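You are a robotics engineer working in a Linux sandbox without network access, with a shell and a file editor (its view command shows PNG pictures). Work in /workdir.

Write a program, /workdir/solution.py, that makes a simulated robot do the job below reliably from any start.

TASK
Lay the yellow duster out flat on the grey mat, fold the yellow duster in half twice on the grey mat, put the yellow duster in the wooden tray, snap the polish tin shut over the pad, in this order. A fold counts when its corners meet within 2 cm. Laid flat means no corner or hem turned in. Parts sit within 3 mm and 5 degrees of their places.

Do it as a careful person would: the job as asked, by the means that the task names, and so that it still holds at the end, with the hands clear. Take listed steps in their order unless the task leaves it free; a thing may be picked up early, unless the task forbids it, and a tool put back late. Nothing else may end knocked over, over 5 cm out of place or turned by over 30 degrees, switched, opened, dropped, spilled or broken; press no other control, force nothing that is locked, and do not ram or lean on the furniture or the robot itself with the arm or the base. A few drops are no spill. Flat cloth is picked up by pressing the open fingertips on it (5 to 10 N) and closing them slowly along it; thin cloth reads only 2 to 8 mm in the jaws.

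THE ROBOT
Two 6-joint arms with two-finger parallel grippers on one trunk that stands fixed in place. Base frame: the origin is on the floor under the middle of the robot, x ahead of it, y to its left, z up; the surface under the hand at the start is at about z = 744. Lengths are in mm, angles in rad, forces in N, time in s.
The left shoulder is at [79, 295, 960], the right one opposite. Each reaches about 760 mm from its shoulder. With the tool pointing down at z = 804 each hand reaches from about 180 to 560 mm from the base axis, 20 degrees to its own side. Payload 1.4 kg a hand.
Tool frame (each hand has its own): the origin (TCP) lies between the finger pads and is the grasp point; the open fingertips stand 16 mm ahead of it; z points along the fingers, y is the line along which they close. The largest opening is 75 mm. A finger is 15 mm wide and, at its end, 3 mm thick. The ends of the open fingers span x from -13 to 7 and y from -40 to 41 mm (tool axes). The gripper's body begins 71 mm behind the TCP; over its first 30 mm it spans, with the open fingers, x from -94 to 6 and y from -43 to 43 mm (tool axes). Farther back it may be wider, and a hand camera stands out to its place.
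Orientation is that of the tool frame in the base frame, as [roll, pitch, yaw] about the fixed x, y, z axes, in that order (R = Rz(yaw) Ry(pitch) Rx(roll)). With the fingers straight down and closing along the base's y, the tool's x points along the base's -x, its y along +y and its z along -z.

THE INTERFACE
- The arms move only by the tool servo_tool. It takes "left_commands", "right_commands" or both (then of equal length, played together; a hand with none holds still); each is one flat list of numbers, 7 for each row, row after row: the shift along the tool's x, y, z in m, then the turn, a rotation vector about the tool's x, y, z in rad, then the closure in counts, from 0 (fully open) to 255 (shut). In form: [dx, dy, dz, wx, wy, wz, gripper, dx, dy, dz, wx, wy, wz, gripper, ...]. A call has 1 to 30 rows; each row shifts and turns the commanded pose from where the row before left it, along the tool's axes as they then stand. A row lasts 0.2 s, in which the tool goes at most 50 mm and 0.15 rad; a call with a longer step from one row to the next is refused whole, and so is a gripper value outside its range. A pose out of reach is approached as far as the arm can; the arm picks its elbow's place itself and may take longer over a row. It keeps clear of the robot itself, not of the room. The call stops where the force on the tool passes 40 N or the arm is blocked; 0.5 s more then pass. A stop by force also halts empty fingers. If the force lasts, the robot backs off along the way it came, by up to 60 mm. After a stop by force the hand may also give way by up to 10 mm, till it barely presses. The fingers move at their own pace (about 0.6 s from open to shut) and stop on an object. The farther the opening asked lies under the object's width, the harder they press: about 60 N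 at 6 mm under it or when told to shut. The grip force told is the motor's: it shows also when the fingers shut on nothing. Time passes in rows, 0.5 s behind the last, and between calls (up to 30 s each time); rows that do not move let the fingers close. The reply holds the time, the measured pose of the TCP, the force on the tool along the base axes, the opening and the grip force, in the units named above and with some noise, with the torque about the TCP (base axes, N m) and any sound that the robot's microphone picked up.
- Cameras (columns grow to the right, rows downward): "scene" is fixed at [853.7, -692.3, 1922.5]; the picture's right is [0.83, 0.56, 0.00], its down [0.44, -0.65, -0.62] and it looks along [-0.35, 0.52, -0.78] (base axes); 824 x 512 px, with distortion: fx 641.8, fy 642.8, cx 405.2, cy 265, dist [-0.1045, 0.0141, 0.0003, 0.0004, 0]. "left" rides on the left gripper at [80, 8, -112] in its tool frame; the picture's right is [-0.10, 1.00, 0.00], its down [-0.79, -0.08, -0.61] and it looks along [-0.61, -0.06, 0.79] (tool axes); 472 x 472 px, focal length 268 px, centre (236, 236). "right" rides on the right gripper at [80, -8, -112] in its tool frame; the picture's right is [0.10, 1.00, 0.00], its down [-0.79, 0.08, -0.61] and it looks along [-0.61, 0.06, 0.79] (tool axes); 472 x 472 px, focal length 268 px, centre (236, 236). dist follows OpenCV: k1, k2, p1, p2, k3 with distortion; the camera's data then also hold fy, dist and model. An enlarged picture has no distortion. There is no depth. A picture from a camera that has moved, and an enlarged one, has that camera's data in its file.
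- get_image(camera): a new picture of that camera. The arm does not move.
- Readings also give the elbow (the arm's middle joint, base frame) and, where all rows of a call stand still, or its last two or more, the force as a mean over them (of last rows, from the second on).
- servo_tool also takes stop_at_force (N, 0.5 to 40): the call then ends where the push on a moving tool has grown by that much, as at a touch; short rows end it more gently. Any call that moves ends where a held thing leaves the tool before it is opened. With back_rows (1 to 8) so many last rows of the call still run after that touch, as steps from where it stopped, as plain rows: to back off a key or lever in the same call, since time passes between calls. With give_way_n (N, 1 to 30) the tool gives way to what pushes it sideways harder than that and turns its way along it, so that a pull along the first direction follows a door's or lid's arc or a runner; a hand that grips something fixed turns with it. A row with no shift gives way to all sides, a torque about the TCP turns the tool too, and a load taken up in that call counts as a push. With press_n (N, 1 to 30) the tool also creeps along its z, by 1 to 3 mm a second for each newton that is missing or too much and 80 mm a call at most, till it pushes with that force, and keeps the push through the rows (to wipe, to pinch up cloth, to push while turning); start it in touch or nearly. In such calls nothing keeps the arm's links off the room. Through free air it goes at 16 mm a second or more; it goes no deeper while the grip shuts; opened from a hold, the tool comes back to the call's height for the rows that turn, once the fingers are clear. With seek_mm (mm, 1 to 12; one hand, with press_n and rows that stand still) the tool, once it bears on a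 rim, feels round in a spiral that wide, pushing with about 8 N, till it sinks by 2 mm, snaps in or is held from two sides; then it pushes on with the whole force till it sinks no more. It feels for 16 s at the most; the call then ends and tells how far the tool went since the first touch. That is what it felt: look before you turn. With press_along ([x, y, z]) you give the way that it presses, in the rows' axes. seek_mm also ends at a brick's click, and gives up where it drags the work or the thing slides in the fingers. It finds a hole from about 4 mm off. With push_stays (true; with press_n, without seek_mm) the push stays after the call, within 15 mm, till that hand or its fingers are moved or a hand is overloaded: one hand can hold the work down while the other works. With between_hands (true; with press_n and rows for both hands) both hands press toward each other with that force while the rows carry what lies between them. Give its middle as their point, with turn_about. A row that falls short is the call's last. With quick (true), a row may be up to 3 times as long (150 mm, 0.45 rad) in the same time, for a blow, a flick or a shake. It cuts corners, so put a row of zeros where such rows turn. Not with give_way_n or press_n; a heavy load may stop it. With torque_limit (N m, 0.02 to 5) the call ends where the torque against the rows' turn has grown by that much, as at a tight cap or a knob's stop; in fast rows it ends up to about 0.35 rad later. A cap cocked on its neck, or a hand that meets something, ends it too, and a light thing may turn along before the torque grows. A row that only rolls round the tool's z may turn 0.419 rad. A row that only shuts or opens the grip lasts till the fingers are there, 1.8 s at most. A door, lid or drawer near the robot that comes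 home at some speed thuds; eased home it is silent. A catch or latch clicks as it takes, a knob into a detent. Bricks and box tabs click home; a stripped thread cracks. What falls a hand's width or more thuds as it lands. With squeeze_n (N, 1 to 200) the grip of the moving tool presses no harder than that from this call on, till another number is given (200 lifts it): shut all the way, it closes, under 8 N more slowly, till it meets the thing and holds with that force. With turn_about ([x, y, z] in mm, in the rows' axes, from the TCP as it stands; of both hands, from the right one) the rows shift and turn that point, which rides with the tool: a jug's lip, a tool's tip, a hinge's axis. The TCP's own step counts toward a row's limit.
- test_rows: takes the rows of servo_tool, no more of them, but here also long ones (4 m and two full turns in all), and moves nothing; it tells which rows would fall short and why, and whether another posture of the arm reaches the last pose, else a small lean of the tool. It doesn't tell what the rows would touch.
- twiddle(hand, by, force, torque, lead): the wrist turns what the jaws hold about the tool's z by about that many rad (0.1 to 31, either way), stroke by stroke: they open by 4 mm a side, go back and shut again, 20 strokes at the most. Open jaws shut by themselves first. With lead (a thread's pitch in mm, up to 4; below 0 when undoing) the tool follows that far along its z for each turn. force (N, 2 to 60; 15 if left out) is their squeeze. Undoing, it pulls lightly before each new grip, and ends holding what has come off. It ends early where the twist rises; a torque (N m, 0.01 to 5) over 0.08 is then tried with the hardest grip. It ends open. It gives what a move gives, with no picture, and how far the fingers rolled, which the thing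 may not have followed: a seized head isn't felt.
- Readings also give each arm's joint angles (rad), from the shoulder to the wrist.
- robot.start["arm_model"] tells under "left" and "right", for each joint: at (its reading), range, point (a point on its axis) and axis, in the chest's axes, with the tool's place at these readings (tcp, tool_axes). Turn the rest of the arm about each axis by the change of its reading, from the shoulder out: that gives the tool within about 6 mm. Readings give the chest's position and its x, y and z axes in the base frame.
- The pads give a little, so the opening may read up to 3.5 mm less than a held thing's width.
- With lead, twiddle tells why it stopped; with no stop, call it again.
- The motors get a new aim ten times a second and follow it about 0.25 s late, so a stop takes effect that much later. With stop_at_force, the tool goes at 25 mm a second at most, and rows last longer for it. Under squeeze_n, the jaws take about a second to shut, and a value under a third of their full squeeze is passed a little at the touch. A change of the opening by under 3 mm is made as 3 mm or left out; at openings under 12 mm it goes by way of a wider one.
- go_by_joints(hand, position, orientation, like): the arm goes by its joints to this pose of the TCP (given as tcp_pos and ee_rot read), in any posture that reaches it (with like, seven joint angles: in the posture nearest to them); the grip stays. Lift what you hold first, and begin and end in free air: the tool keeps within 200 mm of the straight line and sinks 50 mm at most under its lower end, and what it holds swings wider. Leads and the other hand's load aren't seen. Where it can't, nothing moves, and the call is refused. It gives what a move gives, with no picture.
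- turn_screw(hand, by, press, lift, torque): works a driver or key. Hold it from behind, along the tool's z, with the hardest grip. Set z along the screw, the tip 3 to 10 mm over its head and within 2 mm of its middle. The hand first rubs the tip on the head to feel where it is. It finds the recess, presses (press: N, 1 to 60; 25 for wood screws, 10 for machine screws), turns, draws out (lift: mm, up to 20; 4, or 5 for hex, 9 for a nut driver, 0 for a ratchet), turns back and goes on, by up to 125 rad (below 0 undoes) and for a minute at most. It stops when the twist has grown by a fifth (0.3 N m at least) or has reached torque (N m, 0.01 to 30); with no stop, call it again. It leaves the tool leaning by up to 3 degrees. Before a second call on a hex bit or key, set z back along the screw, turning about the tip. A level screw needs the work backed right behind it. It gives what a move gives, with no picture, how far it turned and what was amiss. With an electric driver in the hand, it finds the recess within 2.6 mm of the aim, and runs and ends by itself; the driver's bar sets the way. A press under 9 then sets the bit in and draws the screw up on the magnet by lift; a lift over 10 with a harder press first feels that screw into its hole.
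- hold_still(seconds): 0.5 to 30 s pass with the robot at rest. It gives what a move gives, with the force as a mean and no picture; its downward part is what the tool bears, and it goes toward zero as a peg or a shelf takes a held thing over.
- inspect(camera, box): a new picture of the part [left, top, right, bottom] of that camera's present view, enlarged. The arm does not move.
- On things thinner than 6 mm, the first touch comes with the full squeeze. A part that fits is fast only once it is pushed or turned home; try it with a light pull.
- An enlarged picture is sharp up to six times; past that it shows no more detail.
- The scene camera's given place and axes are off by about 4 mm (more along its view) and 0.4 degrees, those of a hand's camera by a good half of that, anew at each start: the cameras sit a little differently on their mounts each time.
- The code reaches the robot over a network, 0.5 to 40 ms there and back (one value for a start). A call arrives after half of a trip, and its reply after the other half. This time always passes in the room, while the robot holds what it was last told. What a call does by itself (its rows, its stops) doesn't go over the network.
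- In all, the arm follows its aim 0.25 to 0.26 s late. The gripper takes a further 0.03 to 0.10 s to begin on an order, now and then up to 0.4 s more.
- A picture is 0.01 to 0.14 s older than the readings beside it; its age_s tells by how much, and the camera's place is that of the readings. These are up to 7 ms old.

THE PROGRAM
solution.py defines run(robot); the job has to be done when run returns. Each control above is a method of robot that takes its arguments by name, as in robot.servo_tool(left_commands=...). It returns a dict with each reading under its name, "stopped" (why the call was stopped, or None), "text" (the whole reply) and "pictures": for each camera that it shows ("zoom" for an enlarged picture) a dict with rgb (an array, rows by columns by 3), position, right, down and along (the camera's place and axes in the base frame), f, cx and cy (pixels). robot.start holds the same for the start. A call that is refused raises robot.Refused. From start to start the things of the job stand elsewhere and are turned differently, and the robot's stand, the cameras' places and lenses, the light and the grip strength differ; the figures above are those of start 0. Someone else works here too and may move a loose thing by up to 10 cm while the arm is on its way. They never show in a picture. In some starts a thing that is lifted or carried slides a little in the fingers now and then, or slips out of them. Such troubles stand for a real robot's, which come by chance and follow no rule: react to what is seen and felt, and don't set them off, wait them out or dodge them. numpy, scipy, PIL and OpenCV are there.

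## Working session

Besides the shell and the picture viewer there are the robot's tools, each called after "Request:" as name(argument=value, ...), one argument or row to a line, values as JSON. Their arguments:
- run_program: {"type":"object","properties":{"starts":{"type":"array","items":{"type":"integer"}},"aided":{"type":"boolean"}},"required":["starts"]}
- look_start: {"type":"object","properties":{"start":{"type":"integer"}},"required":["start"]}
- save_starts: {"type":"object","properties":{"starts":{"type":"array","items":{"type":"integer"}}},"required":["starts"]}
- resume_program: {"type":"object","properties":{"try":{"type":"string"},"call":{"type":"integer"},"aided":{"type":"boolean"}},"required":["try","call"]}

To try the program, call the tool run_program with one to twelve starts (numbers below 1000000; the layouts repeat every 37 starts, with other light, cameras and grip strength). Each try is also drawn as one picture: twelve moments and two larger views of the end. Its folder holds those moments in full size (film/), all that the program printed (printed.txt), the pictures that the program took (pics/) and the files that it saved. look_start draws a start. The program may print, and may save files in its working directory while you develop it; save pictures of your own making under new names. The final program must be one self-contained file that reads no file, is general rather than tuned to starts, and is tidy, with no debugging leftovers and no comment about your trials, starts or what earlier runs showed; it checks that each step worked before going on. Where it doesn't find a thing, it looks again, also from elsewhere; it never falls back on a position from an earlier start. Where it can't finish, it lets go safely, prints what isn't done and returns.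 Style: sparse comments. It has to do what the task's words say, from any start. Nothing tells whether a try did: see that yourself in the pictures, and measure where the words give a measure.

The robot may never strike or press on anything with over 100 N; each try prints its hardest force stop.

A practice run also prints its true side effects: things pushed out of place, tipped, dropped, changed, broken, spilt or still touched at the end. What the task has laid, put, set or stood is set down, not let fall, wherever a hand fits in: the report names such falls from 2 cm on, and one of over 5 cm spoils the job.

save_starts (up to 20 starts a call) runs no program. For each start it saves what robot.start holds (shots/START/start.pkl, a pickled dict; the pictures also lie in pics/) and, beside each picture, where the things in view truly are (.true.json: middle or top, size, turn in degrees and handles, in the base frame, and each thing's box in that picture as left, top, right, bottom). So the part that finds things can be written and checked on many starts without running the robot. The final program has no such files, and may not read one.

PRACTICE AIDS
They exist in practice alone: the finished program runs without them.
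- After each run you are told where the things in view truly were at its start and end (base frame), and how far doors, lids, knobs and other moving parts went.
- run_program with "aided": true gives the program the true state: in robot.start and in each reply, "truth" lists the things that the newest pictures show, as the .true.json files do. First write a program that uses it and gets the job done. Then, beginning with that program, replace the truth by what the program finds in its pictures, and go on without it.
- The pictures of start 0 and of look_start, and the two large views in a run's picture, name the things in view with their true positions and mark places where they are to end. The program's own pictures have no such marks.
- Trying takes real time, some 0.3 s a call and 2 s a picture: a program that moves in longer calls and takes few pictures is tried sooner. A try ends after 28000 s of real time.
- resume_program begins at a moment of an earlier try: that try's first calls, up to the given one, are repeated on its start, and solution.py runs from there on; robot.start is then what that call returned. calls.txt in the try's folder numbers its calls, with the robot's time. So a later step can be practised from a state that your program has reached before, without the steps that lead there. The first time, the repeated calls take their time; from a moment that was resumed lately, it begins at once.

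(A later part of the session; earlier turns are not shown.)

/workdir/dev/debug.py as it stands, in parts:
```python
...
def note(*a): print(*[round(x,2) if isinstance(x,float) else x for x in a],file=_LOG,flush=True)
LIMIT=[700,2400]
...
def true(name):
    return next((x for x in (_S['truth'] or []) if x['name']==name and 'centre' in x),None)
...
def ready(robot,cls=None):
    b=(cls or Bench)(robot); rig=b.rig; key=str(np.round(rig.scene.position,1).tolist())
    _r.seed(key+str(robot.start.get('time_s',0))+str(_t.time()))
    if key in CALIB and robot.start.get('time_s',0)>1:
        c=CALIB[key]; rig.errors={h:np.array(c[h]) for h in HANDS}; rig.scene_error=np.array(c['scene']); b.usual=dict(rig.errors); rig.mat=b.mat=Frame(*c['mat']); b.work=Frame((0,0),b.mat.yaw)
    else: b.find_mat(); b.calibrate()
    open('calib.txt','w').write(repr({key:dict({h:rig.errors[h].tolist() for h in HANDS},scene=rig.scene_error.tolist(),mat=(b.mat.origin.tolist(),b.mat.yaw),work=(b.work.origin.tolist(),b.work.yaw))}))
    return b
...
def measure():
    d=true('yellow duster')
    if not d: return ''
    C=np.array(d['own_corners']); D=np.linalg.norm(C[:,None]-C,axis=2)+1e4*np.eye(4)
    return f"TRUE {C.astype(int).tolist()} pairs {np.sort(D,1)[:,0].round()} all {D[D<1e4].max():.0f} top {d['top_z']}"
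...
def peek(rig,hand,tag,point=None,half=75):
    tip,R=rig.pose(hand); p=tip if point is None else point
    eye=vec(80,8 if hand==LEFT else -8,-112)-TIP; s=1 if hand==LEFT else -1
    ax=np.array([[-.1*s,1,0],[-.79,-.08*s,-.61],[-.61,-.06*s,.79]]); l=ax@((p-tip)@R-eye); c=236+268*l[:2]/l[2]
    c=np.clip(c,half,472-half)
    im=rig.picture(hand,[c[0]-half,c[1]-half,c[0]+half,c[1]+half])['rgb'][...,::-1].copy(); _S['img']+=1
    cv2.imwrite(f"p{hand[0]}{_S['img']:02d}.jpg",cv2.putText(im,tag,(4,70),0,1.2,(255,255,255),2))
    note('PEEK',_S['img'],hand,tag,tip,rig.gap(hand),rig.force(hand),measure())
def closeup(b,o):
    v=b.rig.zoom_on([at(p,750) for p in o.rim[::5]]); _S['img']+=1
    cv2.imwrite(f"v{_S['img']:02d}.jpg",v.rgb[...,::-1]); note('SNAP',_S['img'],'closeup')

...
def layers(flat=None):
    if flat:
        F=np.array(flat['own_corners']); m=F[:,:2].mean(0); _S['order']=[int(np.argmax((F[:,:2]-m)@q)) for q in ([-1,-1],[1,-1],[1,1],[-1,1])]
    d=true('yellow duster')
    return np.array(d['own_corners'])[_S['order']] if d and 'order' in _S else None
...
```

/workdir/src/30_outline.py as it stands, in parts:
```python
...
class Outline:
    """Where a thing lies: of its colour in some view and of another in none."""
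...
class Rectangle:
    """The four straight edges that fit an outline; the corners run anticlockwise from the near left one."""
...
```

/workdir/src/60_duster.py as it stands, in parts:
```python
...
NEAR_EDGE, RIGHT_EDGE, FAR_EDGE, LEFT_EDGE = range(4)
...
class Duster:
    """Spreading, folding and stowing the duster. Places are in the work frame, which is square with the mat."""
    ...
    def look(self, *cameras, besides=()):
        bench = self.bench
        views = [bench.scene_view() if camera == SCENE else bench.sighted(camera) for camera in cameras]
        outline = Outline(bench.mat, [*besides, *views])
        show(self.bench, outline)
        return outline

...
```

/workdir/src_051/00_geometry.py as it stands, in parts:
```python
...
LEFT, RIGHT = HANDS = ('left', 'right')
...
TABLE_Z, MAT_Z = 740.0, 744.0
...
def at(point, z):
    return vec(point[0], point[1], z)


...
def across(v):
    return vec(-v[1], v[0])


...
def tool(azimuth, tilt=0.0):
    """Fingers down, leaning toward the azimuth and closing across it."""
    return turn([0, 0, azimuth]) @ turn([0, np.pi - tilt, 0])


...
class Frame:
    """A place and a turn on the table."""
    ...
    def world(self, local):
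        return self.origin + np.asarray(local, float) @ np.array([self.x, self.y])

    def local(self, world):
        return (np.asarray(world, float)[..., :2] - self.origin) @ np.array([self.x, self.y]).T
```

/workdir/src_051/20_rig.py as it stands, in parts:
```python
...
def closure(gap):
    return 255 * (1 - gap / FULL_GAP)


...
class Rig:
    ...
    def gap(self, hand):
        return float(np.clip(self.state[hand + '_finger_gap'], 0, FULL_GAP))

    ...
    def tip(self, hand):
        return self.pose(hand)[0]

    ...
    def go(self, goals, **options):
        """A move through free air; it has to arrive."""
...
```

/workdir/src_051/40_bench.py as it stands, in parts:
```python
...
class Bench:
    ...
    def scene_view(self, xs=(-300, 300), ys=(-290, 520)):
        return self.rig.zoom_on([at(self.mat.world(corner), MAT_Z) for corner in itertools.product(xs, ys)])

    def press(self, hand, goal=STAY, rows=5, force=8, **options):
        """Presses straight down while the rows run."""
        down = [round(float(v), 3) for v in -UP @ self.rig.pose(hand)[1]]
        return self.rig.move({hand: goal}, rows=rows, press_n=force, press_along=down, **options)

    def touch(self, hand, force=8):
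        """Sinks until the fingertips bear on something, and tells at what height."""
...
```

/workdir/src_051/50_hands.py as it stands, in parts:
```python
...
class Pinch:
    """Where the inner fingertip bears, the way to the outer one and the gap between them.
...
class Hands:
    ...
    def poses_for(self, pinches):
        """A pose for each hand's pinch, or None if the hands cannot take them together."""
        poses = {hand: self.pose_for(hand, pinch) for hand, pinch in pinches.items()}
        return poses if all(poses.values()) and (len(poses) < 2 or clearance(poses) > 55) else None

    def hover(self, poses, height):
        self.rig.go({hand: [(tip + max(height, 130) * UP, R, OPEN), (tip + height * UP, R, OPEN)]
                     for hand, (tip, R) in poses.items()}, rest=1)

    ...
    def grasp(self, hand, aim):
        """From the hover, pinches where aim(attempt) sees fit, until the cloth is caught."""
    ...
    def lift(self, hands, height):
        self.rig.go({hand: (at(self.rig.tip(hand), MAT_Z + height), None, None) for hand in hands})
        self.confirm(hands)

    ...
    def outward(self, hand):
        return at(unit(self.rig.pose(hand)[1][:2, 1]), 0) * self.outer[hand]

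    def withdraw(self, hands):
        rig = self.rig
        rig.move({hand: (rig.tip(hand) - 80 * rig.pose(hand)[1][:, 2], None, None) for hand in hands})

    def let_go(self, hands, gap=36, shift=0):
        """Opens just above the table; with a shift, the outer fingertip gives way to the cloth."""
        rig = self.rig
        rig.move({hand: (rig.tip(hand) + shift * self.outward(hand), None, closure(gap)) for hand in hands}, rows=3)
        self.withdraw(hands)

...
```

```bash
cd /workdir && cat src/70_tin.py dev/debug.py dev/x9.py dev/build.sh
```

```text
# ---------------------------------------------------------------- the polish tin

class Round:
    """An upright round thing; its colour shows on its top and as far as the skirt reaches down from it."""

    def __init__(self, name, radius, height, colour, skirt=0):
        self.name, self.radius, self.height, self.colour, self.skirt = name, radius, height, colour, skirt

    def match(self, view, guess, top, reach, cell, band):
        """The place within reach of the guess where the thing's outline shows best, and how well (at most 1)."""
        eye = view.position
        shrink = (eye[2] - top) / (eye[2] - top + self.skirt)
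        foot = (eye[:2] - guess) * (1 - shrink)
        small = Grid(Frame((0, 0), 0), cell * np.ceil((self.radius + norm(foot) + band) / cell), cell)
        beyond = np.min([np.linalg.norm(small.points - share * foot, axis=2) - self.radius * (1 + share * (shrink - 1))
                         for share in np.linspace(0, 1, 7)], axis=0)
        kernel = (np.clip(-beyond / cell, -0.5, 0.5) * (abs(beyond) < band)).astype(np.float32)
        kernel /= 2 * np.where(kernel > 0, kernel[kernel > 0].sum(), -kernel[kernel < 0].sum())
        grid = Grid(Frame(guess, 0), reach + small.ticks[-1], cell)
        signs = np.where(view.hidden & ~self.colour(view), 0, 2.0 * self.colour(view) - 1)
        score = cv2.matchTemplate(np.nan_to_num(view.sample(signs, grid.level(top))), kernel, cv2.TM_CCORR)
        _, best, _, cells = cv2.minMaxLoc(score)
        return grid.place(np.add(cells, len(kernel) // 2)), best

    def locate(self, view, guess, foot=TABLE_Z, reach=120):
        """The thing's centre, and how well it shows there."""
        top = foot + self.height
        centre, _ = self.match(view, guess, top, reach, 2, 14)
        centre, _ = self.match(view, centre, top, 10, 1, 8)
        note('  locate', self.name, *self.match(view, centre, top, 4, 0.25, 5))
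        return self.match(view, centre, top, 4, 0.25, 5)


POLISH_LEVEL, SHUT_LEVEL = 26, 35
PAD = Round('pad', 18.3, 17, View.cream, 4)
PAD_IN_TIN = Round('pad', 18.3, POLISH_LEVEL + 17, View.cream, 4)
HELD_PAD = Round('pad', 17.5, 17, lambda view: view.cream(-0.35), 15)
LID = Round('lid', 27.8, 13, View.crimson, 13)
TIN = Round('tin', 24.6, 46, View.inside_tin)


class Tin:
    """Putting the pad into the tin and the lid on it, with the left hand."""

    def __init__(self, bench):
        self.bench, self.rig = bench, bench.rig
        self.sag, self.taken_from, self.holds_tried = 0.0, None, []

    def find(self, *things):
        """Where these things stand."""
        bench, rig = self.bench, self.rig
        best = {thing: (None, 0.28) for thing in things}
        for spot, height in (((-170, 410), 420), ((-90, 480), 380), ((-150, 250), 380), ((60, 450), 440), ((0, 100), 440)):
            rig.go({LEFT: bench.overlook(LEFT, bench.mat.world(spot), height)}, rest=1)
            view = rig.look(LEFT)
            keep(self, 'over', view)
            for thing in things:
                best[thing] = max(best[thing], thing.locate(view, bench.mat.world(spot), reach=260), key=lambda found: found[1])
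            if all(score > 0.55 for _, score in best.values()):
                break
        for thing, (place, _) in best.items():
            if place is None:
                raise Setback(f'the {thing.name} is not in sight')
        return [place for place, _ in best.values()]

    def orientation(self, place, goal, opening):
        """A hold that suits both places and leaves the fingers the most room beside the first."""
        rig = self.rig
        view = rig.look(LEFT)
        taken = ~(view.green() | view.grey())

        def crowding(azimuth):
            spots = [at(Frame(place, azimuth).world((ahead, side * (opening / 2 + out))), TABLE_Z + 14)
                     for ahead in (-8, 3, 14) for side in (-1, 1) for out in (0, 5, 10, 20)]
            return np.nanmean(np.r_[view.sample(taken, np.array([spots]))[0], 0])

        def repeats(azimuth):
            return sum(norm(place - spot) < 15 and abs(azimuth - old) < 0.35 for spot, old in self.holds_tried)

        costs = {azimuth: 8 * crowding(azimuth) + 0.4 * abs(azimuth - bearing(LEFT, place)) + repeats(azimuth)
                 for azimuth in np.arange(-1.9, 1.9, 0.1)}
        options = itertools.product(costs, np.arange(-0.4, 0.75, 0.1), (0, 10))
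        for azimuth, tilt, leeway in sorted(options, key=lambda o: costs[o[0]] + 4 * abs(o[1]) + o[2]):
            R = tool(azimuth, tilt)
            if all(rig.fits(LEFT, tip, R, leeway=leeway) for point in (place, goal)
                   for tip in (at(point, TABLE_Z), at(point, TABLE_Z + 85), self.beside(point, TABLE_Z + 108, R))):
                note('orientation', azimuth, tilt, leeway)
                self.holds_tried.append((place, azimuth))
                return R
        raise Setback('the tin or its parts are out of reach')

    def beside(self, place, z, R):
        """Where the fingertips, and what they hold, do not hide the place from the hand's camera."""
        return at(place + unit(-R[:2, 0]) * max(45 + 100 * R[2, 0], 0), z)

    def close_look(self, thing, place, R, foot=TABLE_Z):
        """Hovers beside the thing until it is seen to stay where it is."""
        rig = self.rig
        for _ in range(4):
            over = self.beside(place, max(foot + thing.height + 62, TABLE_Z + 85), R)
            if not rig.fits(LEFT, over, R, 0, 14):
                break
            rig.go({LEFT: (over, R, None)}, rest=1)
            view = rig.look(LEFT)
            keep(self, thing.name, view)
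            before, (place, score) = place, thing.locate(view, place, foot)
            if score < 0.45:
                break
            if norm(place - before) < 15:
                return place, view
        raise Setback(f'the {thing.name} is not where it was')

    def pick(self, thing, place, R, opening, rise, squeeze):
        """Takes a thing from the table; tells where its foot's middle lies from the fingertips."""
        rig = self.rig
        rig.move({LEFT: (None, None, closure(opening))})
        place, _ = self.close_look(thing, place, R)
        rig.go({LEFT: [(at(place, TABLE_Z + 60), R, None), (at(place, TABLE_Z + 26), R, None)]}, step=30)
        rig.settle({LEFT: (at(place, TABLE_Z + 8), R, None)}, 1)
        table = self.bench.touch(LEFT)
        note('touch', thing.name, rig.tip(LEFT), rig.force(LEFT), place)
        if table > TABLE_Z + 7:
            raise Setback(f'the fingers do not get round the {thing.name}')
        rig.settle({LEFT: (at(place, table + rise), R, None)}, 1)
        rig.move({LEFT: (None, None, SHUT)}, rows=2, squeeze_n=squeeze)
        self.sag, self.taken_from = table - TABLE_Z, rig.pose(LEFT)
        self.confirm(thing)
        note('held', thing.name, rig.gap(LEFT), at(place, table) - rig.tip(LEFT))
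        return at(place, table) - rig.tip(LEFT)

    def confirm(self, thing):
        if not -14 < self.rig.gap(LEFT) - 2 * thing.radius < 6:
            raise Setback(f'the {thing.name} is not in the fingers')

    def in_hand(self, thing, offset, view):
        """How far the held thing is seen from the offset at which it was taken, in the tool's axes."""
        tip, R = self.rig.pose(LEFT)
        centre, score = thing.locate(view, (tip + offset)[:2], (tip + offset)[2], 24)
        return at(centre - (tip + offset)[:2], 0) @ R * (score > 0.25)

    def bring_over(self, thing, offset, tin, R, level):
        """Brings the held thing's foot over the tin, to this level."""
        for height in (TIN.height + 18, level):
            self.rig.settle({LEFT: (at(tin, TABLE_Z + self.sag + height) - offset, R, None)}, 0.7)
        self.confirm(thing)

    def release(self, gap):
        rig = self.rig
        rig.move({LEFT: (None, None, closure(gap))}, rows=2)
        rig.go({LEFT: (rig.tip(LEFT) + 50 * UP, None, None)}, step=22)
        self.taken_from = None

    def put_pad(self):
        """Lets the pad go in the tin's mouth, which is too narrow for the fingers to open in."""
        rig = self.rig
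        pad, tin = self.find(PAD, TIN)
        R = self.orientation(pad, tin, 58)
        if norm(pad - tin) > 30:
            offset = self.pick(PAD, pad, R, 58, 8, 10)
            rig.go({LEFT: (at(rig.tip(LEFT), TABLE_Z + 85), R, None)}, step=30)
            tin, view = self.close_look(TIN, tin, R)
            self.confirm(PAD)
            offset += at(R @ (self.in_hand(HELD_PAD, offset, view) / 2 - [1.3, 0, 0]), 0)
            self.bring_over(PAD, offset, tin, R, TIN.height + 2.5 + offset[2])
            note('PAD down', rig.tip(LEFT), rig.force(LEFT), lidstate(R, 'round pad'))
            under, score = TIN.locate(rig.look(LEFT), tin, reach=20)
            if score < 0.25 or norm(under - tin) > 9:
                raise Setback('the tin is not under the pad')
            self.release(50)
        tin, view = self.close_look(TIN, tin, R)
        pad, score = PAD_IN_TIN.locate(view, tin, reach=30)
        note('PAD in', lidstate(R, 'round pad'), score)
        if score < 0.5 or norm(pad - tin) > 10:
            raise Setback('the pad does not lie in the tin')

    def put_lid(self):
        rig = self.rig
        lid, tin = self.find(LID, PAD_IN_TIN)
        R = self.orientation(lid, tin, FULL_GAP)
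        offset = self.pick(LID, lid, R, FULL_GAP, 2, 200)
        seen = self.in_hand(LID, offset, rig.look(LEFT))
        rig.go({LEFT: (at(rig.tip(LEFT), TABLE_Z + 85), R, None)}, step=30)
        tin, view = self.close_look(TIN, tin, R)
        self.confirm(LID)
        note('in hand', seen, self.in_hand(LID, offset, view))
        if norm(self.in_hand(LID, offset, view) - seen) > 3.5:
            raise Setback('the lid has slid in the fingers')
        offset += at(R @ [0.6, seen[1] / 2, 0], 0)
        self.bring_over(LID, offset, tin, R, TIN.height + 5)
        note('LID over', rig.tip(LEFT), lidstate(R))
        for force in (6, 13, 20):
            self.bench.press(LEFT, rows=7, force=force)
            level = rig.tip(LEFT)[2] + offset[2] - self.sag - TABLE_Z
            note('LID', force, 'level', float(level), rig.force(LEFT), lidstate(R))
            if level < SHUT_LEVEL + 3:
                break
        if not SHUT_LEVEL - 8 < level < SHUT_LEVEL + 6:
            raise Setback('the lid does not go onto the tin')
        self.release(FULL_GAP)
        self.press_home(tin, R)

    def press_home(self, tin, R):
        """Presses on the lid's middle; its height tells whether it is home."""
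        rig = self.rig
        lid, _ = self.close_look(LID, tin, R, TABLE_Z + SHUT_LEVEL)
        top = TABLE_Z + self.sag + SHUT_LEVEL + LID.height
        rig.go({LEFT: (at(lid, top + 40), R, closure(24))}, step=30)
        rig.settle({LEFT: (at(lid, top + 12), R, None)}, 1)
        self.bench.touch(LEFT)
        self.bench.press(LEFT, rows=8, force=30)
        proud = rig.tip(LEFT)[2] - top
        note('LID pressed', float(proud), rig.force(LEFT), lidstate(R))
        rig.go({LEFT: (at(lid, top + 70), R, None)}, step=25)
        if not -11 < proud < -0.5:
            raise Setback('the lid does not sit on the tin')

    def give_back(self):
        """Sets down whatever is still held where it was taken from."""
        rig = self.rig
        if self.taken_from and rig.gap(LEFT) > 15:
            tip, R = self.taken_from
            high = max(rig.tip(LEFT)[2], TABLE_Z + 85 * (norm((tip - rig.tip(LEFT))[:2]) > 10))
            rig.go({LEFT: [(at(rig.tip(LEFT), high), None, None), (at(tip, high), R, None), (tip + 14 * UP, R, None)]}, step=30)
            self.bench.touch(LEFT, 5)
            self.release(min(rig.gap(LEFT) + 24, FULL_GAP))
        self.taken_from = None
        rig.move({LEFT: (at(rig.tip(LEFT), max(rig.tip(LEFT)[2], 860)), None, None)})
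        self.bench.park([LEFT])


# ---- dev hooks
import time as _t, pickle as _p
np.set_printoptions(linewidth=220,suppress=True,precision=1)
_LOG=open('log.txt','w'); _S={'n':0,'truth':None,'img':0,'t0':_t.time(),'time':0}
def note(*a): print(*[round(x,2) if isinstance(x,float) else x for x in a],file=_LOG,flush=True)
LIMIT=[700,2400]
class Watchdog(BaseException): pass
class Spy:
    def __init__(s,r): s.r=r; s.start=r.start; s.Refused=r.Refused; _S['truth']=r.start.get('truth')
    def __getattr__(s,name):
        f=getattr(s.r,name)
        def call(**k):
            if _S['n']>LIMIT[0] or _t.time()-_S['t0']>LIMIT[1]: raise Watchdog()
            t=_t.time(); r=f(**k); _S['n']+=1
            if r.get('truth'): _S['truth']=r['truth']
            if 'time_s' in r:
                _S['time']=r['time_s']
                extra=[l for l in r['text'].split('\n') if l and not l.startswith(('left_','right_','chest','time_s','left joints','right joints','taken'))]
                hs=[h for h in HANDS if h+'_commands' in k] or [k.get('hand','left')]
                note(f"  #{_S['n']} {name} t={r['time_s']} w={_t.time()-_S['t0']:.0f}",len(k.get(hs[0]+'_commands',[]))//7,{a:b for a,b in k.items() if 'commands' not in a and a!='press_along'} or '',*[f"{h[0]}{np.round(r[h+'_tcp_pos']).astype(int).tolist()} F{np.round(r[h+'_contact_force']).astype(int).tolist()} g{r[h+'_finger_gap']}" for h in hs],*extra)
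            return r
        return call
def true(name):
    return next((x for x in (_S['truth'] or []) if x['name']==name and 'centre' in x),None)
def show(bench,o,marks=(),tag=''):
    g=Grid(Frame(bench.mat.world((0,40)),bench.mat.yaw+np.pi/2),350,1.4); L=g.level(MAT_Z+2)[::-1,:][::1,::-1][:, :]
    L=g.level(MAT_Z+2)[:,::-1]
    def px(p):
        q=(g.frame.local(p)-g.ticks[0])/g.cell; return (int(round(len(g.ticks)-1-q[0])),int(round(q[1])))
    im=np.zeros(L.shape,np.float32); done=np.zeros(L.shape[:2],bool)
    for v in o.views[::-1]:
        c=np.dstack([v.sample(v.rgb[...,i],L) for i in (2,1,0)]); ok=(v.sample(~v.hidden|v.yellow(),L)>.5)&~done
        im[ok]=c[ok]; done|=ok
    im=np.ascontiguousarray(np.clip(np.nan_to_num(im)*1.3,0,255).astype(np.uint8))
    for p,s in zip(o.rim,o.sure): cv2.circle(im,px(p),0,(0,255,0) if s else (0,0,255))
    d=true('yellow duster'); _S['img']+=1; s=f"{_S['img']} #{_S['n']} t={_S['time']:.0f} A={o.area/SIDE**2:.2f}"
    if d:
        for i,c in enumerate(d['own_corners']):
            cv2.circle(im,px(c),3,(255,0,255),-1); cv2.putText(im,f'{i}:{c[2]-744:.0f}',px(c),0,.45,(255,255,255),1)
        note('VIEW',s,'corners',np.array(d['own_corners']).astype(int).tolist(),'open',d['lies_open'],'top',d['top_z']); s+=f" open={d['lies_open']}"
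    else: note('VIEW',s)
    for h in HANDS: cv2.drawMarker(im,px(bench.rig.tip(h)),(255,255,0),cv2.MARKER_CROSS,10,1)
    for m in marks: cv2.drawMarker(im,px(m),(0,0,255),cv2.MARKER_TILTED_CROSS,10,1)
    cv2.putText(im,s+' '+tag,(4,im.shape[0]-8),0,.55,(255,255,255),1)
    cv2.imwrite(f"v{_S['img']:02d}.jpg",im)
    _p.dump(dict(rim=o.rim,sure=o.sure,mask=np.packbits(o.mask),shape=o.mask.shape,mat=(bench.mat.origin,bench.mat.yaw),truth=d),open(f"o{_S['img']:02d}.pkl",'wb'))
def snap(b,name,hand=None):
    rig=b.rig; _S['img']+=1
    if hand: v=rig.look(hand)
    else:
        P=[rig.tip(h)+d for h in HANDS if b.hands.holds(h) for d in (vec(0,0,80),vec(0,0,-100))]+[at(b.bench.mat.world((x,y)),744) for x in (-200,100) for y in (220,-120)]
        v=rig.zoom_on(P)
    cv2.imwrite(f"v{_S['img']:02d}.jpg",cv2.putText(v.rgb[...,::-1].copy(),name,(4,40),0,.7,(255,255,255),1))
    d=true('yellow duster')
    if d: note('SNAP',_S['img'],name,'corners',np.array(d['own_corners']).astype(int).tolist(),'open',d['lies_open'],'top',d['top_z'],*[rig.tip(h) for h in HANDS])
def run(robot):
    import traceback
    try: main(Spy(robot))
    except (Exception,Watchdog): note(traceback.format_exc()); print(traceback.format_exc().strip().split('\n')[-1])
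def dump(views,tip,*a):
    d=true('yellow duster'); C=np.array(d['own_corners']) if d else np.zeros((0,3)); ims=[]
    for v in views:
        im=v.rgb[...,::-1].copy()
        cv2.drawMarker(im,tuple(int(x) for x in v.project(tip)),(0,0,255),cv2.MARKER_TILTED_CROSS,12,1)
        for i,c in enumerate(C): cv2.putText(im,str(i),tuple(int(x) for x in np.clip(v.project(c),-99,9999)),0,.6,(255,0,255),2)
        ims.append(cv2.resize(im,(int(im.shape[1]*472/im.shape[0]),472)))
    _S['img']+=1; cv2.imwrite(f"v{_S['img']:02d}.jpg",np.hstack(ims))
    note('TIP',_S['img'],tip,*a,'corners',C.astype(int).tolist(),'err',C[C[:,2].argmin()]-tip if len(C) else '')
def ready(robot,cls=None):
    b=(cls or Bench)(robot); rig=b.rig; key=str(np.round(rig.scene.position,1).tolist())
    _r.seed(key+str(robot.start.get('time_s',0))+str(_t.time()))
    if key in CALIB and robot.start.get('time_s',0)>1:
        c=CALIB[key]; rig.errors={h:np.array(c[h]) for h in HANDS}; rig.scene_error=np.array(c['scene']); b.usual=dict(rig.errors); rig.mat=b.mat=Frame(*c['mat']); b.work=Frame((0,0),b.mat.yaw)
    else: b.find_mat(); b.calibrate()
    open('calib.txt','w').write(repr({key:dict({h:rig.errors[h].tolist() for h in HANDS},scene=rig.scene_error.tolist(),mat=(b.mat.origin.tolist(),b.mat.yaw),work=(b.work.origin.tolist(),b.work.yaw))}))
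    return b
import random as _r
def variant(name,options):
    v=_r.choice(options); note('VARIANT',name,v); return v
def measure():
    d=true('yellow duster')
    if not d: return ''
    C=np.array(d['own_corners']); D=np.linalg.norm(C[:,None]-C,axis=2)+1e4*np.eye(4)
    return f"TRUE {C.astype(int).tolist()} pairs {np.sort(D,1)[:,0].round()} all {D[D<1e4].max():.0f} top {d['top_z']}"
def keep(t,tag,view):
    _S['img']+=1
    _p.dump(dict(tag=tag,rgb=view.rgb,position=view.position,axes=view.axes,focal=view.focal,centre=view.centre,dist=view.dist,hidden=view.hidden,truth=_S['truth'],pose=t.rig.pose(LEFT),gap=t.rig.gap(LEFT),mat=t.bench.mat.origin),open(f"k{_S['img']:02d}.pkl",'wb'))
    cv2.imwrite(f"k{_S['img']:02d}.jpg",view.rgb[...,::-1])
def fault(s): note('FAULT',s)
def peek(rig,hand,tag,point=None,half=75):
    tip,R=rig.pose(hand); p=tip if point is None else point
    eye=vec(80,8 if hand==LEFT else -8,-112)-TIP; s=1 if hand==LEFT else -1
    ax=np.array([[-.1*s,1,0],[-.79,-.08*s,-.61],[-.61,-.06*s,.79]]); l=ax@((p-tip)@R-eye); c=236+268*l[:2]/l[2]
    c=np.clip(c,half,472-half)
    im=rig.picture(hand,[c[0]-half,c[1]-half,c[0]+half,c[1]+half])['rgb'][...,::-1].copy(); _S['img']+=1
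    cv2.imwrite(f"p{hand[0]}{_S['img']:02d}.jpg",cv2.putText(im,tag,(4,70),0,1.2,(255,255,255),2))
    note('PEEK',_S['img'],hand,tag,tip,rig.gap(hand),rig.force(hand),measure())
def closeup(b,o):
    v=b.rig.zoom_on([at(p,750) for p in o.rim[::5]]); _S['img']+=1
    cv2.imwrite(f"v{_S['img']:02d}.jpg",v.rgb[...,::-1]); note('SNAP',_S['img'],'closeup')

def lidstate(R,name='polish tin lid'):
    l,t=true(name),true('polish tin')
    if not(l and t): return 'none'
    d=np.subtract(l['centre'],t['centre'])
    return f"TRUE off {(d[:2]@R[:2,:2]).round(1).tolist()} z {l['centre'][2]} tilt {l['tilt']} tin {t['centre']} {t['tilt']}"
def zoomed(t,tag,point,radius):
    rig=t.rig; tip,R=rig.pose(LEFT); eye=vec(80,8,-112)-TIP
    ax=np.array([[-.1,1,0],[-.79,-.08,-.61],[-.61,-.06,.79]]); l=ax@((point-tip)@R-eye); c=236+268*l[:2]/l[2]; h=268*radius/l[2]*1.1
    c=np.clip(c,h,472-h); keep(t,'z'+tag,rig.look(LEFT,[c[0]-h,c[1]-h,c[0]+h,c[1]+h]))
def released(b,tag):
    b.rig.picture(SCENE,[0,0,824,512]) if 0 else b.rig.picture(SCENE)
    d=true('yellow duster')
    if not d: return
    C=np.array(d['own_corners'])
    if tag=='before':
        _S['held']=[int(np.argmin(np.linalg.norm(C-b.rig.tip(h),axis=1))) for h in HANDS]
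        _S['dist']=[int(norm(C[i]-b.rig.tip(h))) for i,h in zip(_S['held'],HANDS)]; _S['C']=C
    else: note('RELEASED dist',_S['dist'],'z',[int(C[i,2]-744) for i in _S['held']],'moved',[(C[i]-_S['C'][i])[:2].astype(int).tolist() for i in _S['held']])
def flatness(d,o):
    s=Rectangle(o,d.bench.work); return 'lengths',s.lengths,'dent',float(s.dent),'area',float(o.area/SIDE**2),'yaw',s.yaw*57.3,measure()
def marked(view,spots,tag):
    im=view.rgb[...,::-1].copy(); P=view.project(spots[[0,0,-1,-1],[0,-1,-1,0]]).round().astype(np.int32); cv2.polylines(im,[P],True,(0,0,255)); _S['img']+=1
    cv2.imwrite(f"pr{_S['img']:02d}.jpg",cv2.putText(im,tag,(4,70),0,1.2,(255,255,255),2)); note('PEEK',_S['img'],'right raised',tag,measure())
def layers(flat=None):
    if flat:
        F=np.array(flat['own_corners']); m=F[:,:2].mean(0); _S['order']=[int(np.argmax((F[:,:2]-m)@q)) for q in ([-1,-1],[1,-1],[1,1],[-1,1])]
    d=true('yellow duster')
    return np.array(d['own_corners'])[_S['order']] if d and 'order' in _S else None
def keeps(t,hand,views,corner):
    _S['img']+=1
    _p.dump(dict(hand=hand,L=layers(),corner=(corner.origin,corner.yaw),views=[dict(rgb=v.rgb,position=v.position,axes=v.axes,focal=v.focal,centre=v.centre,dist=v.dist,hidden=v.hidden) for v in views]),open(f"g{_S['img']:02d}.pkl",'wb'))
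ROUNDS,TIMES=14,1
AGAIN=[False]
def main(robot):
    LIMIT[:]=[1100,1500]
    j=Job.__new__(Job); j.bench=ready(robot); j.done=0
    try: j.do_duster()
    except Setback as e: note('GAVE UP',e); j.bench.park()
    j.do_tin(); j.bench.park(); note('TIN',lidstate(np.eye(3)))
#!/bin/sh
cd /workdir; cat src/*.py dev/debug.py $@ > solution.py
python3 - >> solution.py <<'E'
import glob
C={}
for f in sorted(glob.glob('/workdir/runs/*/calib.txt')): C.update(eval(open(f).read()))
print('CALIB='+repr(C))
E
python3 -m py_compile solution.py
```

```bash
cd /workdir && python3 dev/sm.py 052 | cut -c1-330; ls runs | tail -14; grep -n "TRIM\|PACK\|STOWED\|gather\|NIP" runs/052_12/log.txt 2>/dev/null | tail -22 | cut -c1-200
```

```text
== 6 force14 p t152 OUT !the duster is out of reach OUT !the duster is out of reach p t251> OUT FLAT[1,1,1,4] strip[6]/d5 peel0.00 !the arm was stopped on its way !UP the arm was stopped on its way
== 7 force8 FF p t99> p t150 p t224> OUT FLAT[1,1,1,1] strip[8, 11]/d9 peel0.16 peel0.38 peel0.10 !the fingers do not catch both layers !UP the fingers do not catch both layer
== 12 force14 FF p t87 p t255 OUT FLAT[1,1,1,10] strip[3, 12]/d7 peel0.36 peel0.09 peel0.43 !the fingers do not catch both layers !UP the fingers do not catch both layer
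== 13 force14 FF p t158 p t249 OUT OUT p t237 OUT FLAT[2,1,8,2] strip[22, 34]/d26 !the first fold is not neat peel0.40 peel0.40 peel0.37 !the fingers do not catch both layers !UP the fingers do not catch both layer
== 14 force14 FF p t158 FT p t228 OUT FLAT[7,2,1,8] strip[10, 24]/d5 peel0.00 
     r0 [5,14,-1] [11,5,-3] [1,25,16] 30 nudge2 
     r1 [5,14,-1] [11,5,-3] [1,25,16] 30 nudge2 
     r2 [5,14,-1] [11,5,-3] [1,25,16] 30 PACK:30/d10 STOWED:34/d12 !the arm cannot look there !UP the arm cannot look there !the lid is not in the fingers
== 15 force14 FF p t192 p t194 p t263 OUT FLAT[1,4,1,6] strip[4, 8]/d11 peel0.00 
     r0 [1,0,2] [-4,-1,3] [-1,5,6] 8 nudge5 
     r1 [1,0,2] [-3,0,3] [-1,6,6] 9 nudge2 
     r2 [1,0,2] [-3,0,3] [-1,6,6] 9 PACK:9/d5 STOWED:24/d6 
     l0 [1,0,1] [-6,2,6] [4,22,10] 24 nudge5 
     l1 [2,0,4] [-5,0,7] [3,10,22] 24 nudge5 
     l2 [2,0,4] [-5,-1,7] [3,7,27] 28 !the tin is not where it was !the pad is not where it was !the pad is not where it was !the pad is not where it was !the pad is not where it was
== 17 force14 FF p t304 OUT FLAT[1,4,1,7] strip[8, 28]/d18 !the first fold is not neat peel0.00 
     r0 [2,-8,0] [18,-19,1] [-4,-35,1] 35 nudge2 
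     r1 [2,-8,0] [18,-19,1] [-4,-35,1] 35 nudge2 
     r2 [2,-8,0] [18,-19,1] [-4,-35,1] 35 PACK:35/d18 !the second fold is not neat STOWED:25/d20 !the arm cannot look there !UP the arm cannot look there
== 20 force8 FF p t128 p t186 OUT FLAT[2,1,1,2] strip[2, 4]/d6 peel0.02 
     r0 [5,9,1] [5,0,12] [5,15,12] 20 nudge5 
     r1 [5,9,1] [6,0,12] [2,11,15] 19 nudge5 
     r2 [5,9,1] [6,-1,11] [2,9,15] 18 PACK:18/d6 STOWED:29/d11 
     l0 [5,6,1] [4,2,12] [15,22,11] 29 nudge5 
     l1 [3,1,1] [-2,1,20] [7,12,15] 20 nudge5 
     l2 [4,1,1] [-11,1,25] [5,7,20] 28 !the tin is not under the pad
== 21 force14 FF p t288 p t210 OUT FLAT[1,1,1,5] strip[2, 7]/d9 peel0.01 
     r0 [3,-2,1] [5,0,7] [1,4,7] 9 nudge5 
     r1 [3,-2,1] [5,0,8] [1,4,7] 9 nudge2 
     r2 [3,-2,1] [5,0,8] [1,4,7] 9 PACK:9/d8 STOWED:22/d5 !the arm cannot look there !UP the arm cannot look there
== 24 force14 FF p t258 p t236 OUT FLAT[9,2,1,1] strip[6, 14]/d9 peel0.00 
     r0 [6,2,2] [4,-17,0] [5,-7,5] 19 PACK:19/d6 STOWED:21/d9 
     l0 [4,0,2] [-2,-20,0] [2,-1,6] 21 !the lid does not go onto the tin
== 25 force14 FF p t75 p t299 OUT FLAT[2,9,1,1] strip[3, 15]/d3 peel0.68 peel0.05 
     r0 [1,6,5] [1,-3,7] [-9,8,7] 15 nudge5 
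     r1 [1,6,5] [2,-3,8] [0,8,8] 11 nudge5 
     r2 [1,6,5] [2,-3,8] [0,8,8] 11 PACK:11/d5 STOWED:22/d6 
     l0 [0,4,6] [3,0,9] [2,21,5] 22 nudge2 
     l1 [0,4,6] [3,0,9] [2,21,5] 22 nudge5 
     l2 [-1,2,6] [2,0,9] [0,16,5] 17
== 26 force14 FF p t77 FT p t206 OUT OUT p t229 OUT OUT FLAT[3,4,12,1] strip[8, 14]/d5 peel0.00 
     r0 [18,5,-1] [22,6,8] [-166,114,22] 217 nudge2 
     r1 [18,5,-1] [22,5,8] [-155,91,18] 197 nudge5 
     r2 [19,6,0] [22,7,9] [-151,65,27] 183 PACK:183/d13 !the second fold is not neat
051_start5
051_start9
052_start12
052_start13
052_start14
052_start15
052_start17
052_start20
052_start21
052_start24
052_start25
052_start26
052_start6
052_start7
```

```bash
cd /workdir && for s in 15 21 25 20; do echo == $s; awk '/^PACK/{f=1} f{print} /^STOWED/{exit}' runs/052_start$s/log.txt | grep -v "sighted\|VIEW\|inspect\|get_image" | cut -c1-170 | head -40; done | head -100; cat runs/052_start15/calls.txt | head -3; ls runs/052_start15 | head -30 | tr '\n' ' '
```

```text
== 15
PACK lengths [179.3 180.4 179.5 181.3] dent 5.76 strip was [354.5 171.7 355.  174.6] TRUE [[505, -137, 747], [501, -137, 748], [503, -131, 751], [504, -137, 745]] pairs [
SNAP 46 closeup
  #321 servo_tool t=420.3 w=997 9  l[386, 280, 1054] F[0, 1, -1] g75.0
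TRAY [520.7 265.1] [241.7 240.9 238.2 239.6] 5.25 {'name': 'wooden tray', 'centre': [510.0, 270.0, 755.0], 'size': [240.0, 240.0, 30.0], 'yaw': -90.0, 'tilt': 0, 'foot_to
  #324 servo_tool t=423.3 w=1000 11  l[389, 25, 835] F[0, -1, 1] g75.0
  #327 servo_tool t=424.7 w=1003 2  l[391, 29, 790] F[0, -1, 0] g32.9
  #328 servo_tool t=425.4 w=1004 1  l[392, 28, 772] F[-1, 0, 1] g32.9
  #329 servo_tool t=427.0 w=1008 5 {'press_n': 14} l[391, 28, 762] F[0, 2, 16] g32.9
   uneven -1.0 slope -8.63 outer 1.0 8.63
  #330 servo_tool t=427.9 w=1010 2 {'press_n': 14} l[391, 27, 762] F[0, 2, 14] g33.2
   uneven -0.74 slope -7.67 outer 0.74 7.67
  #331 servo_tool t=428.8 w=1013 2 {'press_n': 14} l[390, 27, 762] F[0, 3, 16] g33.2
   uneven -0.42 slope -6.6 outer 0.42 6.6
  #332 servo_tool t=430.2 w=1016 4 {'press_n': 14} l[390, 24, 762] F[0, 5, 14] g25.7
   gather 25.7 lead 3.0 lag 1.07 slope 6.21 outer -0.77
  #333 servo_tool t=431.5 w=1019 4 {'press_n': 14} l[390, 23, 762] F[-1, 6, 13] g19.8
   gather 19.8 lead 3.54 lag 2.24 slope 8.97 outer -0.48
  #334 servo_tool t=432.8 w=1024 4 {'press_n': 14} l[390, 15, 762] F[-2, 6, 13] g13.3
   gather 13.3 lead 4.66 lag -2.74 slope 9.95 outer -0.28
  #335 servo_tool t=434.6 w=1031 4 {'press_n': 14} l[390, 8, 762] F[-2, 6, 14] g1.9
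   gather 1.9 lead 3.29 lag -5.23 slope 11.43 outer -1.4
NIP left => 1.9 at [407.1  16.7] err [-1.4 -0.5 -1.3] att [ 0.4 -2.8  8.5]
  #336 servo_tool t=435.5 w=1034 2  l[395, 3, 805] F[0, 0, -1] g1.9
TRAY [520.5 256.5] [256.7 238.8 255.9 239. ] 6.08 {'name': 'wooden tray', 'centre': [510.0, 270.0, 755.0], 'size': [240.0, 240.0, 30.0], 'yaw': -90.0, 'tilt': 0, 'foot_to
  #338 servo_tool t=439.3 w=1046 16  l[508, 342, 778] F[2, 0, 0] g1.9
  #339 servo_tool t=440.4 w=1049 3  l[510, 351, 778] F[-2, 0, 0] g29.8
  #340 servo_tool t=441.4 w=1051 2  l[509, 351, 853] F[-1, 0, -1] g29.8
  #341 servo_tool t=443.3 w=1052 7  l[426, 265, 1032] F[-1, -1, -1] g74.7
TRAY [521.4 266.4] [242.8 246.6 241.7 245.6] 6.25 {'name': 'wooden tray', 'centre': [510.0, 270.0, 755.0], 'size': [240.0, 240.0, 30.0], 'yaw': -90.0, 'tilt': 0, 'foot_to
STOWED lengths [182.  177.1 190.4 182.7] dent 6.89 reach [-106.1 -111.8] [94.  93.2] TRUE [[568, 160, 748], [561, 162, 753], [571, 182, 757], [567, 160, 747]] pairs [ 1. 
== 21
PACK lengths [177.7 184.9 179.8 183.7] dent 8.52 strip was [355.8 171.4 355.5 173.6] TRUE [[544, -147, 746], [541, -145, 745], [542, -141, 752], [546, -145, 753]] pairs [
SNAP 44 closeup
  #300 servo_tool t=363.2 w=781 8  l[328, 239, 1121] F[0, 0, -1] g75.1
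TRAY [572.9 227. ] [242.1 240.4 241.7 241. ] 4.97 {'name': 'wooden tray', 'centre': [560.0, 220.0, 755.0], 'size': [240.0, 240.0, 30.0], 'yaw': -90.0, 'tilt': 0, 'foot_to
  #303 servo_tool t=366.4 w=784 12  l[437, 0, 835] F[0, 0, 0] g75.1
  #306 servo_tool t=367.8 w=787 2  l[442, 2, 791] F[2, -1, 0] g32.8
  #307 servo_tool t=368.5 w=787 1  l[443, 1, 774] F[0, 0, 1] g32.8
  #308 servo_tool t=370.0 w=791 5 {'press_n': 14} l[441, 1, 763] F[0, 3, 14] g32.8
   uneven -1.12 slope -8.75 outer 1.12 8.75
  #309 servo_tool t=370.9 w=793 2 {'press_n': 14} l[441, 0, 763] F[0, 2, 14] g32.8
   uneven -0.95 slope -7.68 outer 0.95 7.68
  #310 servo_tool t=371.8 w=795 2 {'press_n': 14} l[441, 0, 763] F[0, 3, 14] g32.8
   uneven -0.91 slope -6.88 outer 0.91 6.88
  #311 servo_tool t=372.7 w=798 2 {'press_n': 14} l[441, -1, 762] F[-1, 2, 13] g32.8
   uneven -0.87 slope -5.55 outer 0.87 5.55
  #312 servo_tool t=373.7 w=802 2 {'press_n': 14} l[441, -1, 762] F[-1, 4, 13] g32.8
   uneven -0.15 slope -4.31 outer 0.15 4.31
  #313 servo_tool t=375.5 w=808 4 {'press_n': 14} l[441, -4, 761] F[0, 4, 14] g25.5
   gather 25.5 lead 3.0 lag 0.57 slope 4.25 outer -0.93
  #314 servo_tool t=377.3 w=814 4 {'press_n': 14} l[441, -2, 765] F[1, 2, 4] g19.4 stopped in row 4 (left hand): the held thing left the tool; the commanded pose is now t
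   gather 19.4 lead 3.28 lag 4.59 slope 6.4 outer -0.12
  #315 servo_tool t=379.1 w=821 4 {'press_n': 14} l[440, -7, 763] F[0, 6, 14] g12.5
   gather 12.5 lead 5.58 lag 3.6 slope 6.69 outer -0.83
  #316 servo_tool t=380.4 w=827 4 {'press_n': 14} l[444, -20, 764] F[-1, 6, 12] g2.9
   gather 2.9 lead 6.0 lag -5.6 slope 8.39 outer -0.56
NIP left => 2.9 at [447.2  16.2] err [-1.  -2.4 -1. ] att [ 0.6 -2.8 11.4]
  #317 servo_tool t=381.4 w=830 2  l[444, -24, 806] F[0, 1, -2] g2.9
TRAY [618.6 206.3] [236.4 147.7 274.2 151.6] 92.6 {'name': 'wooden tray', 'centre': [560.0, 220.0, 755.0], 'size': [240.0, 240.0, 30.0], 'yaw': -90.0, 'tilt': 0, 'foot_to
  #319 servo_tool t=385.2 w=845 16  l[565, 298, 776] F[1, 0, 0] g2.9
  #320 servo_tool t=386.3 w=848 3  l[565, 307, 774] F[2, 0, 0] g29.6
  #321 servo_tool t=387.2 w=850 2  l[556, 307, 854] F[-1, 0, 0] g29.6
  #322 servo_tool t=389.1 w=851 7  l[464, 225, 1040] F[-1, 1, -1] g74.8
TRAY [569.5 227.5] [241.9 249.  244.2 252. ] 5.9 {'name': 'wooden tray', 'centre': [560.0, 220.0, 755.0], 'size': [240.0, 240.0, 30.0], 'yaw': -90.0, 'tilt': 0, 'foot_top
STOWED lengths [177.3 198.2 186.7 185.3] dent 5.84 reach [-101.3  -85. ] [ 96.5 103.1] TRUE [[638, 138, 748], [636, 138, 747], [648, 156, 752], [643, 141, 756]] pairs [ 2
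== 25
PACK lengths [173.6 179.6 182.2 179.6] dent 5.38 strip was [354.8 173.1 356.7 176.4] TRUE [[522, -145, 753], [521, -136, 750], [520, -142, 745], [520, -134, 753]] pairs [
SNAP 44 closeup
  #296 servo_tool t=374.1 w=962 9  l[355, 272, 1114] F[0, 0, -1] g74.9
TRAY [561.8 268.4] [240.5 240.6 239.7 241.3] 5.37 {'name': 'wooden tray', 'centre': [560.0, 270.0, 755.0], 'size': [240.0, 240.0, 30.0], 'yaw': -90.0, 'tilt': 0, 'foot_to
  #299 servo_tool t=377.3 w=966 12  l[428, 13, 838] F[-1, 0, 0] g74.9
  #302 servo_tool t=378.6 w=968 2  l[428, 17, 796] F[1, -1, -1] g33.3
  #303 servo_tool t=379.3 w=969 1  l[430, 16, 777] F[0, 0, 0] g33.3
  #304 servo_tool t=380.9 w=972 5 {'press_n': 14} l[429, 14, 766] F[-1, 2, 14] g33.0
   uneven -1.05 slope -8.71 outer 1.05 8.71
  #305 servo_tool t=381.8 w=975 2 {'press_n': 14} l[429, 14, 765] F[-1, 2, 14] g33.0
   uneven -1.03 slope -7.74 outer 1.03 7.74
  #306 servo_tool t=382.7 w=977 2 {'press_n': 14} l[429, 13, 765] F[-1, 2, 14] g33.0
   uneven -0.9 slope -6.43 outer 0.9 6.43
  #307 servo_tool t=383.6 w=979 2 {'press_n': 14} l[429, 13, 764] F[-1, 3, 14] g33.0
   uneven -0.33 slope -5.27 outer 0.33 5.27
  #308 servo_tool t=384.9 w=982 4 {'press_n': 14} l[428, 10, 764] F[0, 4, 12] g25.7
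   gather 25.7 lead 3.0 lag 0.77 slope 5.39 outer -0.81
  #309 servo_tool t=386.2 w=986 4 {'press_n': 14} l[428, 9, 765] F[-1, 6, 13] g19.0
   gather 19.0 lead 3.39 lag 2.29 slope 7.73 outer -0.77
  #310 servo_tool t=387.7 w=992 4 {'press_n': 14} l[428, 6, 768] F[2, 0, 5] g11.7 stopped in row 4 (left hand): the held thing left the tool; the commanded pose is now th
   gather 11.7 lead 4.53 lag 2.68 slope 8.53 outer -0.19
  #311 servo_tool t=389.1 w=996 4 {'press_n': 14} l[428, 2, 766] F[-1, 7, 14] g7.8
   gather 7.8 lead 5.87 lag 0.72 slope 8.25 outer -0.7
  #312 servo_tool t=389.9 w=999 1  l[428, 2, 766] F[1, 6, 16] g7.8
NIP left => 7.8 at [430.9  24.1] err [-1.2 -1.  -2. ] att [ 0.2 -2.9  3.9]
  #313 servo_tool t=391.3 w=1004 2  l[426, -4, 808] F[0, 0, 0] g2.3
TRAY [561.  258.7] [258.9 244.5 259.3 237.7] 4.57 {'name': 'wooden tray', 'centre': [560.0, 270.0, 755.0], 'size': [240.0, 240.0, 30.0], 'yaw': -90.0, 'tilt': 0, 'foot_to
  #315 servo_tool t=395.4 w=1026 17  l[564, 338, 782] F[-3, -1, 0] g2.3
  #316 servo_tool t=396.6 w=1030 3  l[562, 348, 780] F[2, 0, 0] g30.4
  #317 servo_tool t=397.5 w=1033 2  l[553, 348, 862] F[3, 0, 1] g30.4
  #318 servo_tool t=399.4 w=1034 7  l[456, 261, 1043] F[3, -1, 2] g74.9
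TRAY [560.9 268.6] [240.1 247.2 240.8 245.9] 6.55 {'name': 'wooden tray', 'centre': [560.0, 270.0, 755.0], 'size': [240.0, 240.0, 30.0], 'yaw': -90.0, 'tilt': 0, 'foot_to
STOWED lengths [176.5 187.  188.2 182. ] dent 6.57 reach [ -93.7 -104.4] [102.6  86.4] TRUE [[645, 172, 756], [642, 176, 753], [642, 172, 747], [644, 193, 752]] pairs [ 6
1 0.1 s get_image
2 3.1 s servo_tool
3 3.2 s get_image
calib.txt calls.txt film film.png g42.pkl g43.pkl g44.pkl g49.pkl g50.pkl g51.pkl k52.jpg k52.pkl k53.jpg k53.pkl k54.jpg k54.pkl k55.jpg k55.pkl k56.jpg k56.pkl k57.jpg k57.pkl k58.jpg k58.pkl k59.jpg k59.pkl k60.jpg k60.pkl k61.jpg k61.pkl 
```

```bash
cd /workdir && cp -r src src_052 && sed -n 316,322p runs/052_start15/calls.txt; grep -n "#31[6-9]\|#320\|#321" runs/052_start15/log.txt | cut -c1-140; grep -n "^PACK" runs/052_start25/log.txt | cut -c1-60; grep "#29[3-6] " runs/052_start25/log.txt | cut -c1-100
cat > dev/x10.py <<'E'
def state(tag,frame):
    L=layers(); d=np.c_[frame.local(L)-frame.local(L[0]),L[:,2]-L[0,2]][1:]
    note('STATE',tag,*d.round().astype(int).tolist(),measure().split('pairs')[1])
def main(robot):
    LIMIT[:]=[300,600]
    b=ready(robot); rig=b.rig; d=Duster(b); hands=d.hands; hands.force=V.get('force',14)
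    outline=d.look(LEFT)
    C=np.array(true('yellow duster')['own_corners']); i=int(C[:,2].argmin()); w=1 if C[(i+1)%4,2]<C[(i-1)%4,2] else -1
    _S['order']=[(i+w*k)%4 for k in range(4)]
    pack=Rectangle(outline,b.work); F=Frame((0,0),pack.yaw)
    note('V',V); state('before',F)
    t=true('wooden tray'); tray=Frame(b.mat.world((15,395)),b.mat.yaw)
    middle,along=pack.middle(LEFT_EDGE); bite=V['bite']
    pinch=Pinch(middle+bite*across(along)+V.get('off',0)*along,-across(along),bite+V.get('extra',11),thickness=V.get('thick',5))
    hands.hover(hands.poses_for({LEFT:pinch}),70)
    hands.grasp(LEFT,lambda _:pinch)
    peek(rig,LEFT,'nip',half=110); state('nipped',F)
    hands.lift([LEFT],50)
    peek(rig,LEFT,'lifted',half=110); state('lifted',F)
    stops=[(-165,55),(-120,75),(-70,72),(-10,48),(35,28),(106-bite,13)]
    rig.go({LEFT:[(at(tray.world((0,y)),MAT_Z+h),tool(tray.yaw),None) for y,h in stops]},step=30)
    peek(rig,LEFT,'down',half=110); state('down',F); note('GAP',rig.gap(LEFT))
    if V.get('spread'):
        b.touch(LEFT,V['spread'])
        b.press(LEFT,(rig.tip(LEFT)-V['back']*hands.outward(LEFT),None,closure(V['open'])),rows=7,force=V['spread'])
        hands.withdraw([LEFT])
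    else: hands.let_go([LEFT],30,8)
    peek(rig,LEFT,'free',at(tray.world((0,90)),750),half=150); state('free',F)
    closeup(d,Outline(b.mat,[b.scene_view()]))
E
cat > dev/v.sh <<'E'
#!/bin/sh
cd /workdir; echo "V=dict($2)" > /tmp/v.py; sh dev/build.sh dev/$1.py /tmp/v.py
E
sh dev/v.sh x10 "bite=22"
```

```text
316 410.2 s inspect
317 415.0 s servo_tool
318 417.5 s servo_tool
319 417.5 s get_image
320 417.9 s inspect
321 420.3 s servo_tool
322 420.3 s get_image
413:  #317 servo_tool t=415.0 w=990 20  r[314, -325, 1052] F[1, 0, 1] g74.7
414:  #318 servo_tool t=417.5 w=992 10  l[313, -8, 1025] F[-1, 1, -2] g75.0
416:VIEW 45 #319 t=418 A=0.27 corners [[505, -137, 747], [501, -137, 748], [503, -131, 751], [504, -137, 745]] open 0.26 top 760.0
419:  #321 servo_tool t=420.3 w=997 9  l[386, 280, 1054] F[0, 1, -1] g75.0
384:PACK lengths [173.6 179.6 182.2 179.6] dent 5.38 strip w
  #293 servo_tool t=371.3 w=959 10  l[338, -32, 1031] F[-2, 2, -1] g74.9
VIEW 43 #294 t=371 A=0.27 corners [[522, -145, 753], [521, -136, 750], [520, -142, 745], [520, -134,
  #296 servo_tool t=374.1 w=962 9  l[355, 272, 1114] F[0, 0, -1] g74.9
```

Request:
resume_program(
  try="052_start15",
  call=319,
  aided=true,
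)

```text
start 15: the program ran to its end; ended at 418 s after 0 calls; force stops 0; side effects: none; picture: runs/053_start15/film.png
truly, at the start (base frame, mm): yellow duster middle [360.0, 55.0, 767.0], its own corners [[322.0, 95.0, 747.0], [271.0, 5.0, 756.0], [354.0, 44.0, 780.0], [456.0, 149.0, 754.0]], 23% lying open; grey mat top [495.0, -125.0, 744.0], turned -90.0 degrees; wooden tray top [510.0, 270.0, 746.0], turned -90.0 degrees; polish tin middle [332.0, 205.0, 763.0], turned 170.0 degrees; round pad middle [455.0, 428.0, 748.0], turned -88.0 degrees; polish tin lid middle [314.0, 307.0, 746.0], turned 12.0 degrees; wooden tray middle [510.0, 270.0, 755.0], turned -90.0 degrees
truly, at the end (base frame, mm): yellow duster middle [410.0, -62.0, 748.0], its own corners [[505.0, -137.0, 747.0], [501.0, -137.0, 748.0], [503.0, -131.0, 751.0], [504.0, -137.0, 745.0]], 26% lying open; grey mat top [495.0, -125.0, 744.0], turned -90.0 degrees; wooden tray top [510.0, 270.0, 746.0], turned -90.0 degrees; polish tin middle [332.0, 205.0, 763.0], turned 170.0 degrees; round pad middle [455.0, 428.0, 748.0], turned -88.0 degrees; polish tin lid middle [314.0, 307.0, 746.0], turned 12.0 degrees; left chest side middle [495.0, -505.0, 813.0], turned -90.0 degrees; chest cover board middle [345.0, -565.0, 757.0], turned -90.0 degrees; chest partition middle [495.0, -565.0, 796.0], turned -90.0 degrees; right chest side middle [495.0, -625.0, 813.0], turned -90.0 degrees; board holder middle [520.0, -565.0, 751.0], turned -90.0 degrees; chest backboard middle [576.0, -565.0, 789.0], turned -90.0 degrees; wooden tray middle [510.0, 270.0, 755.0], turned -90.0 degrees
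<run_path>.Watchdog
```

```bash
cd /workdir && sed -i "s/    try: main(Spy(robot))/    _S['t0']=_t.time()\n    try: main(Spy(robot))/" dev/debug.py && sh dev/v.sh x10 "bite=22"
```

```text
(no output)
```

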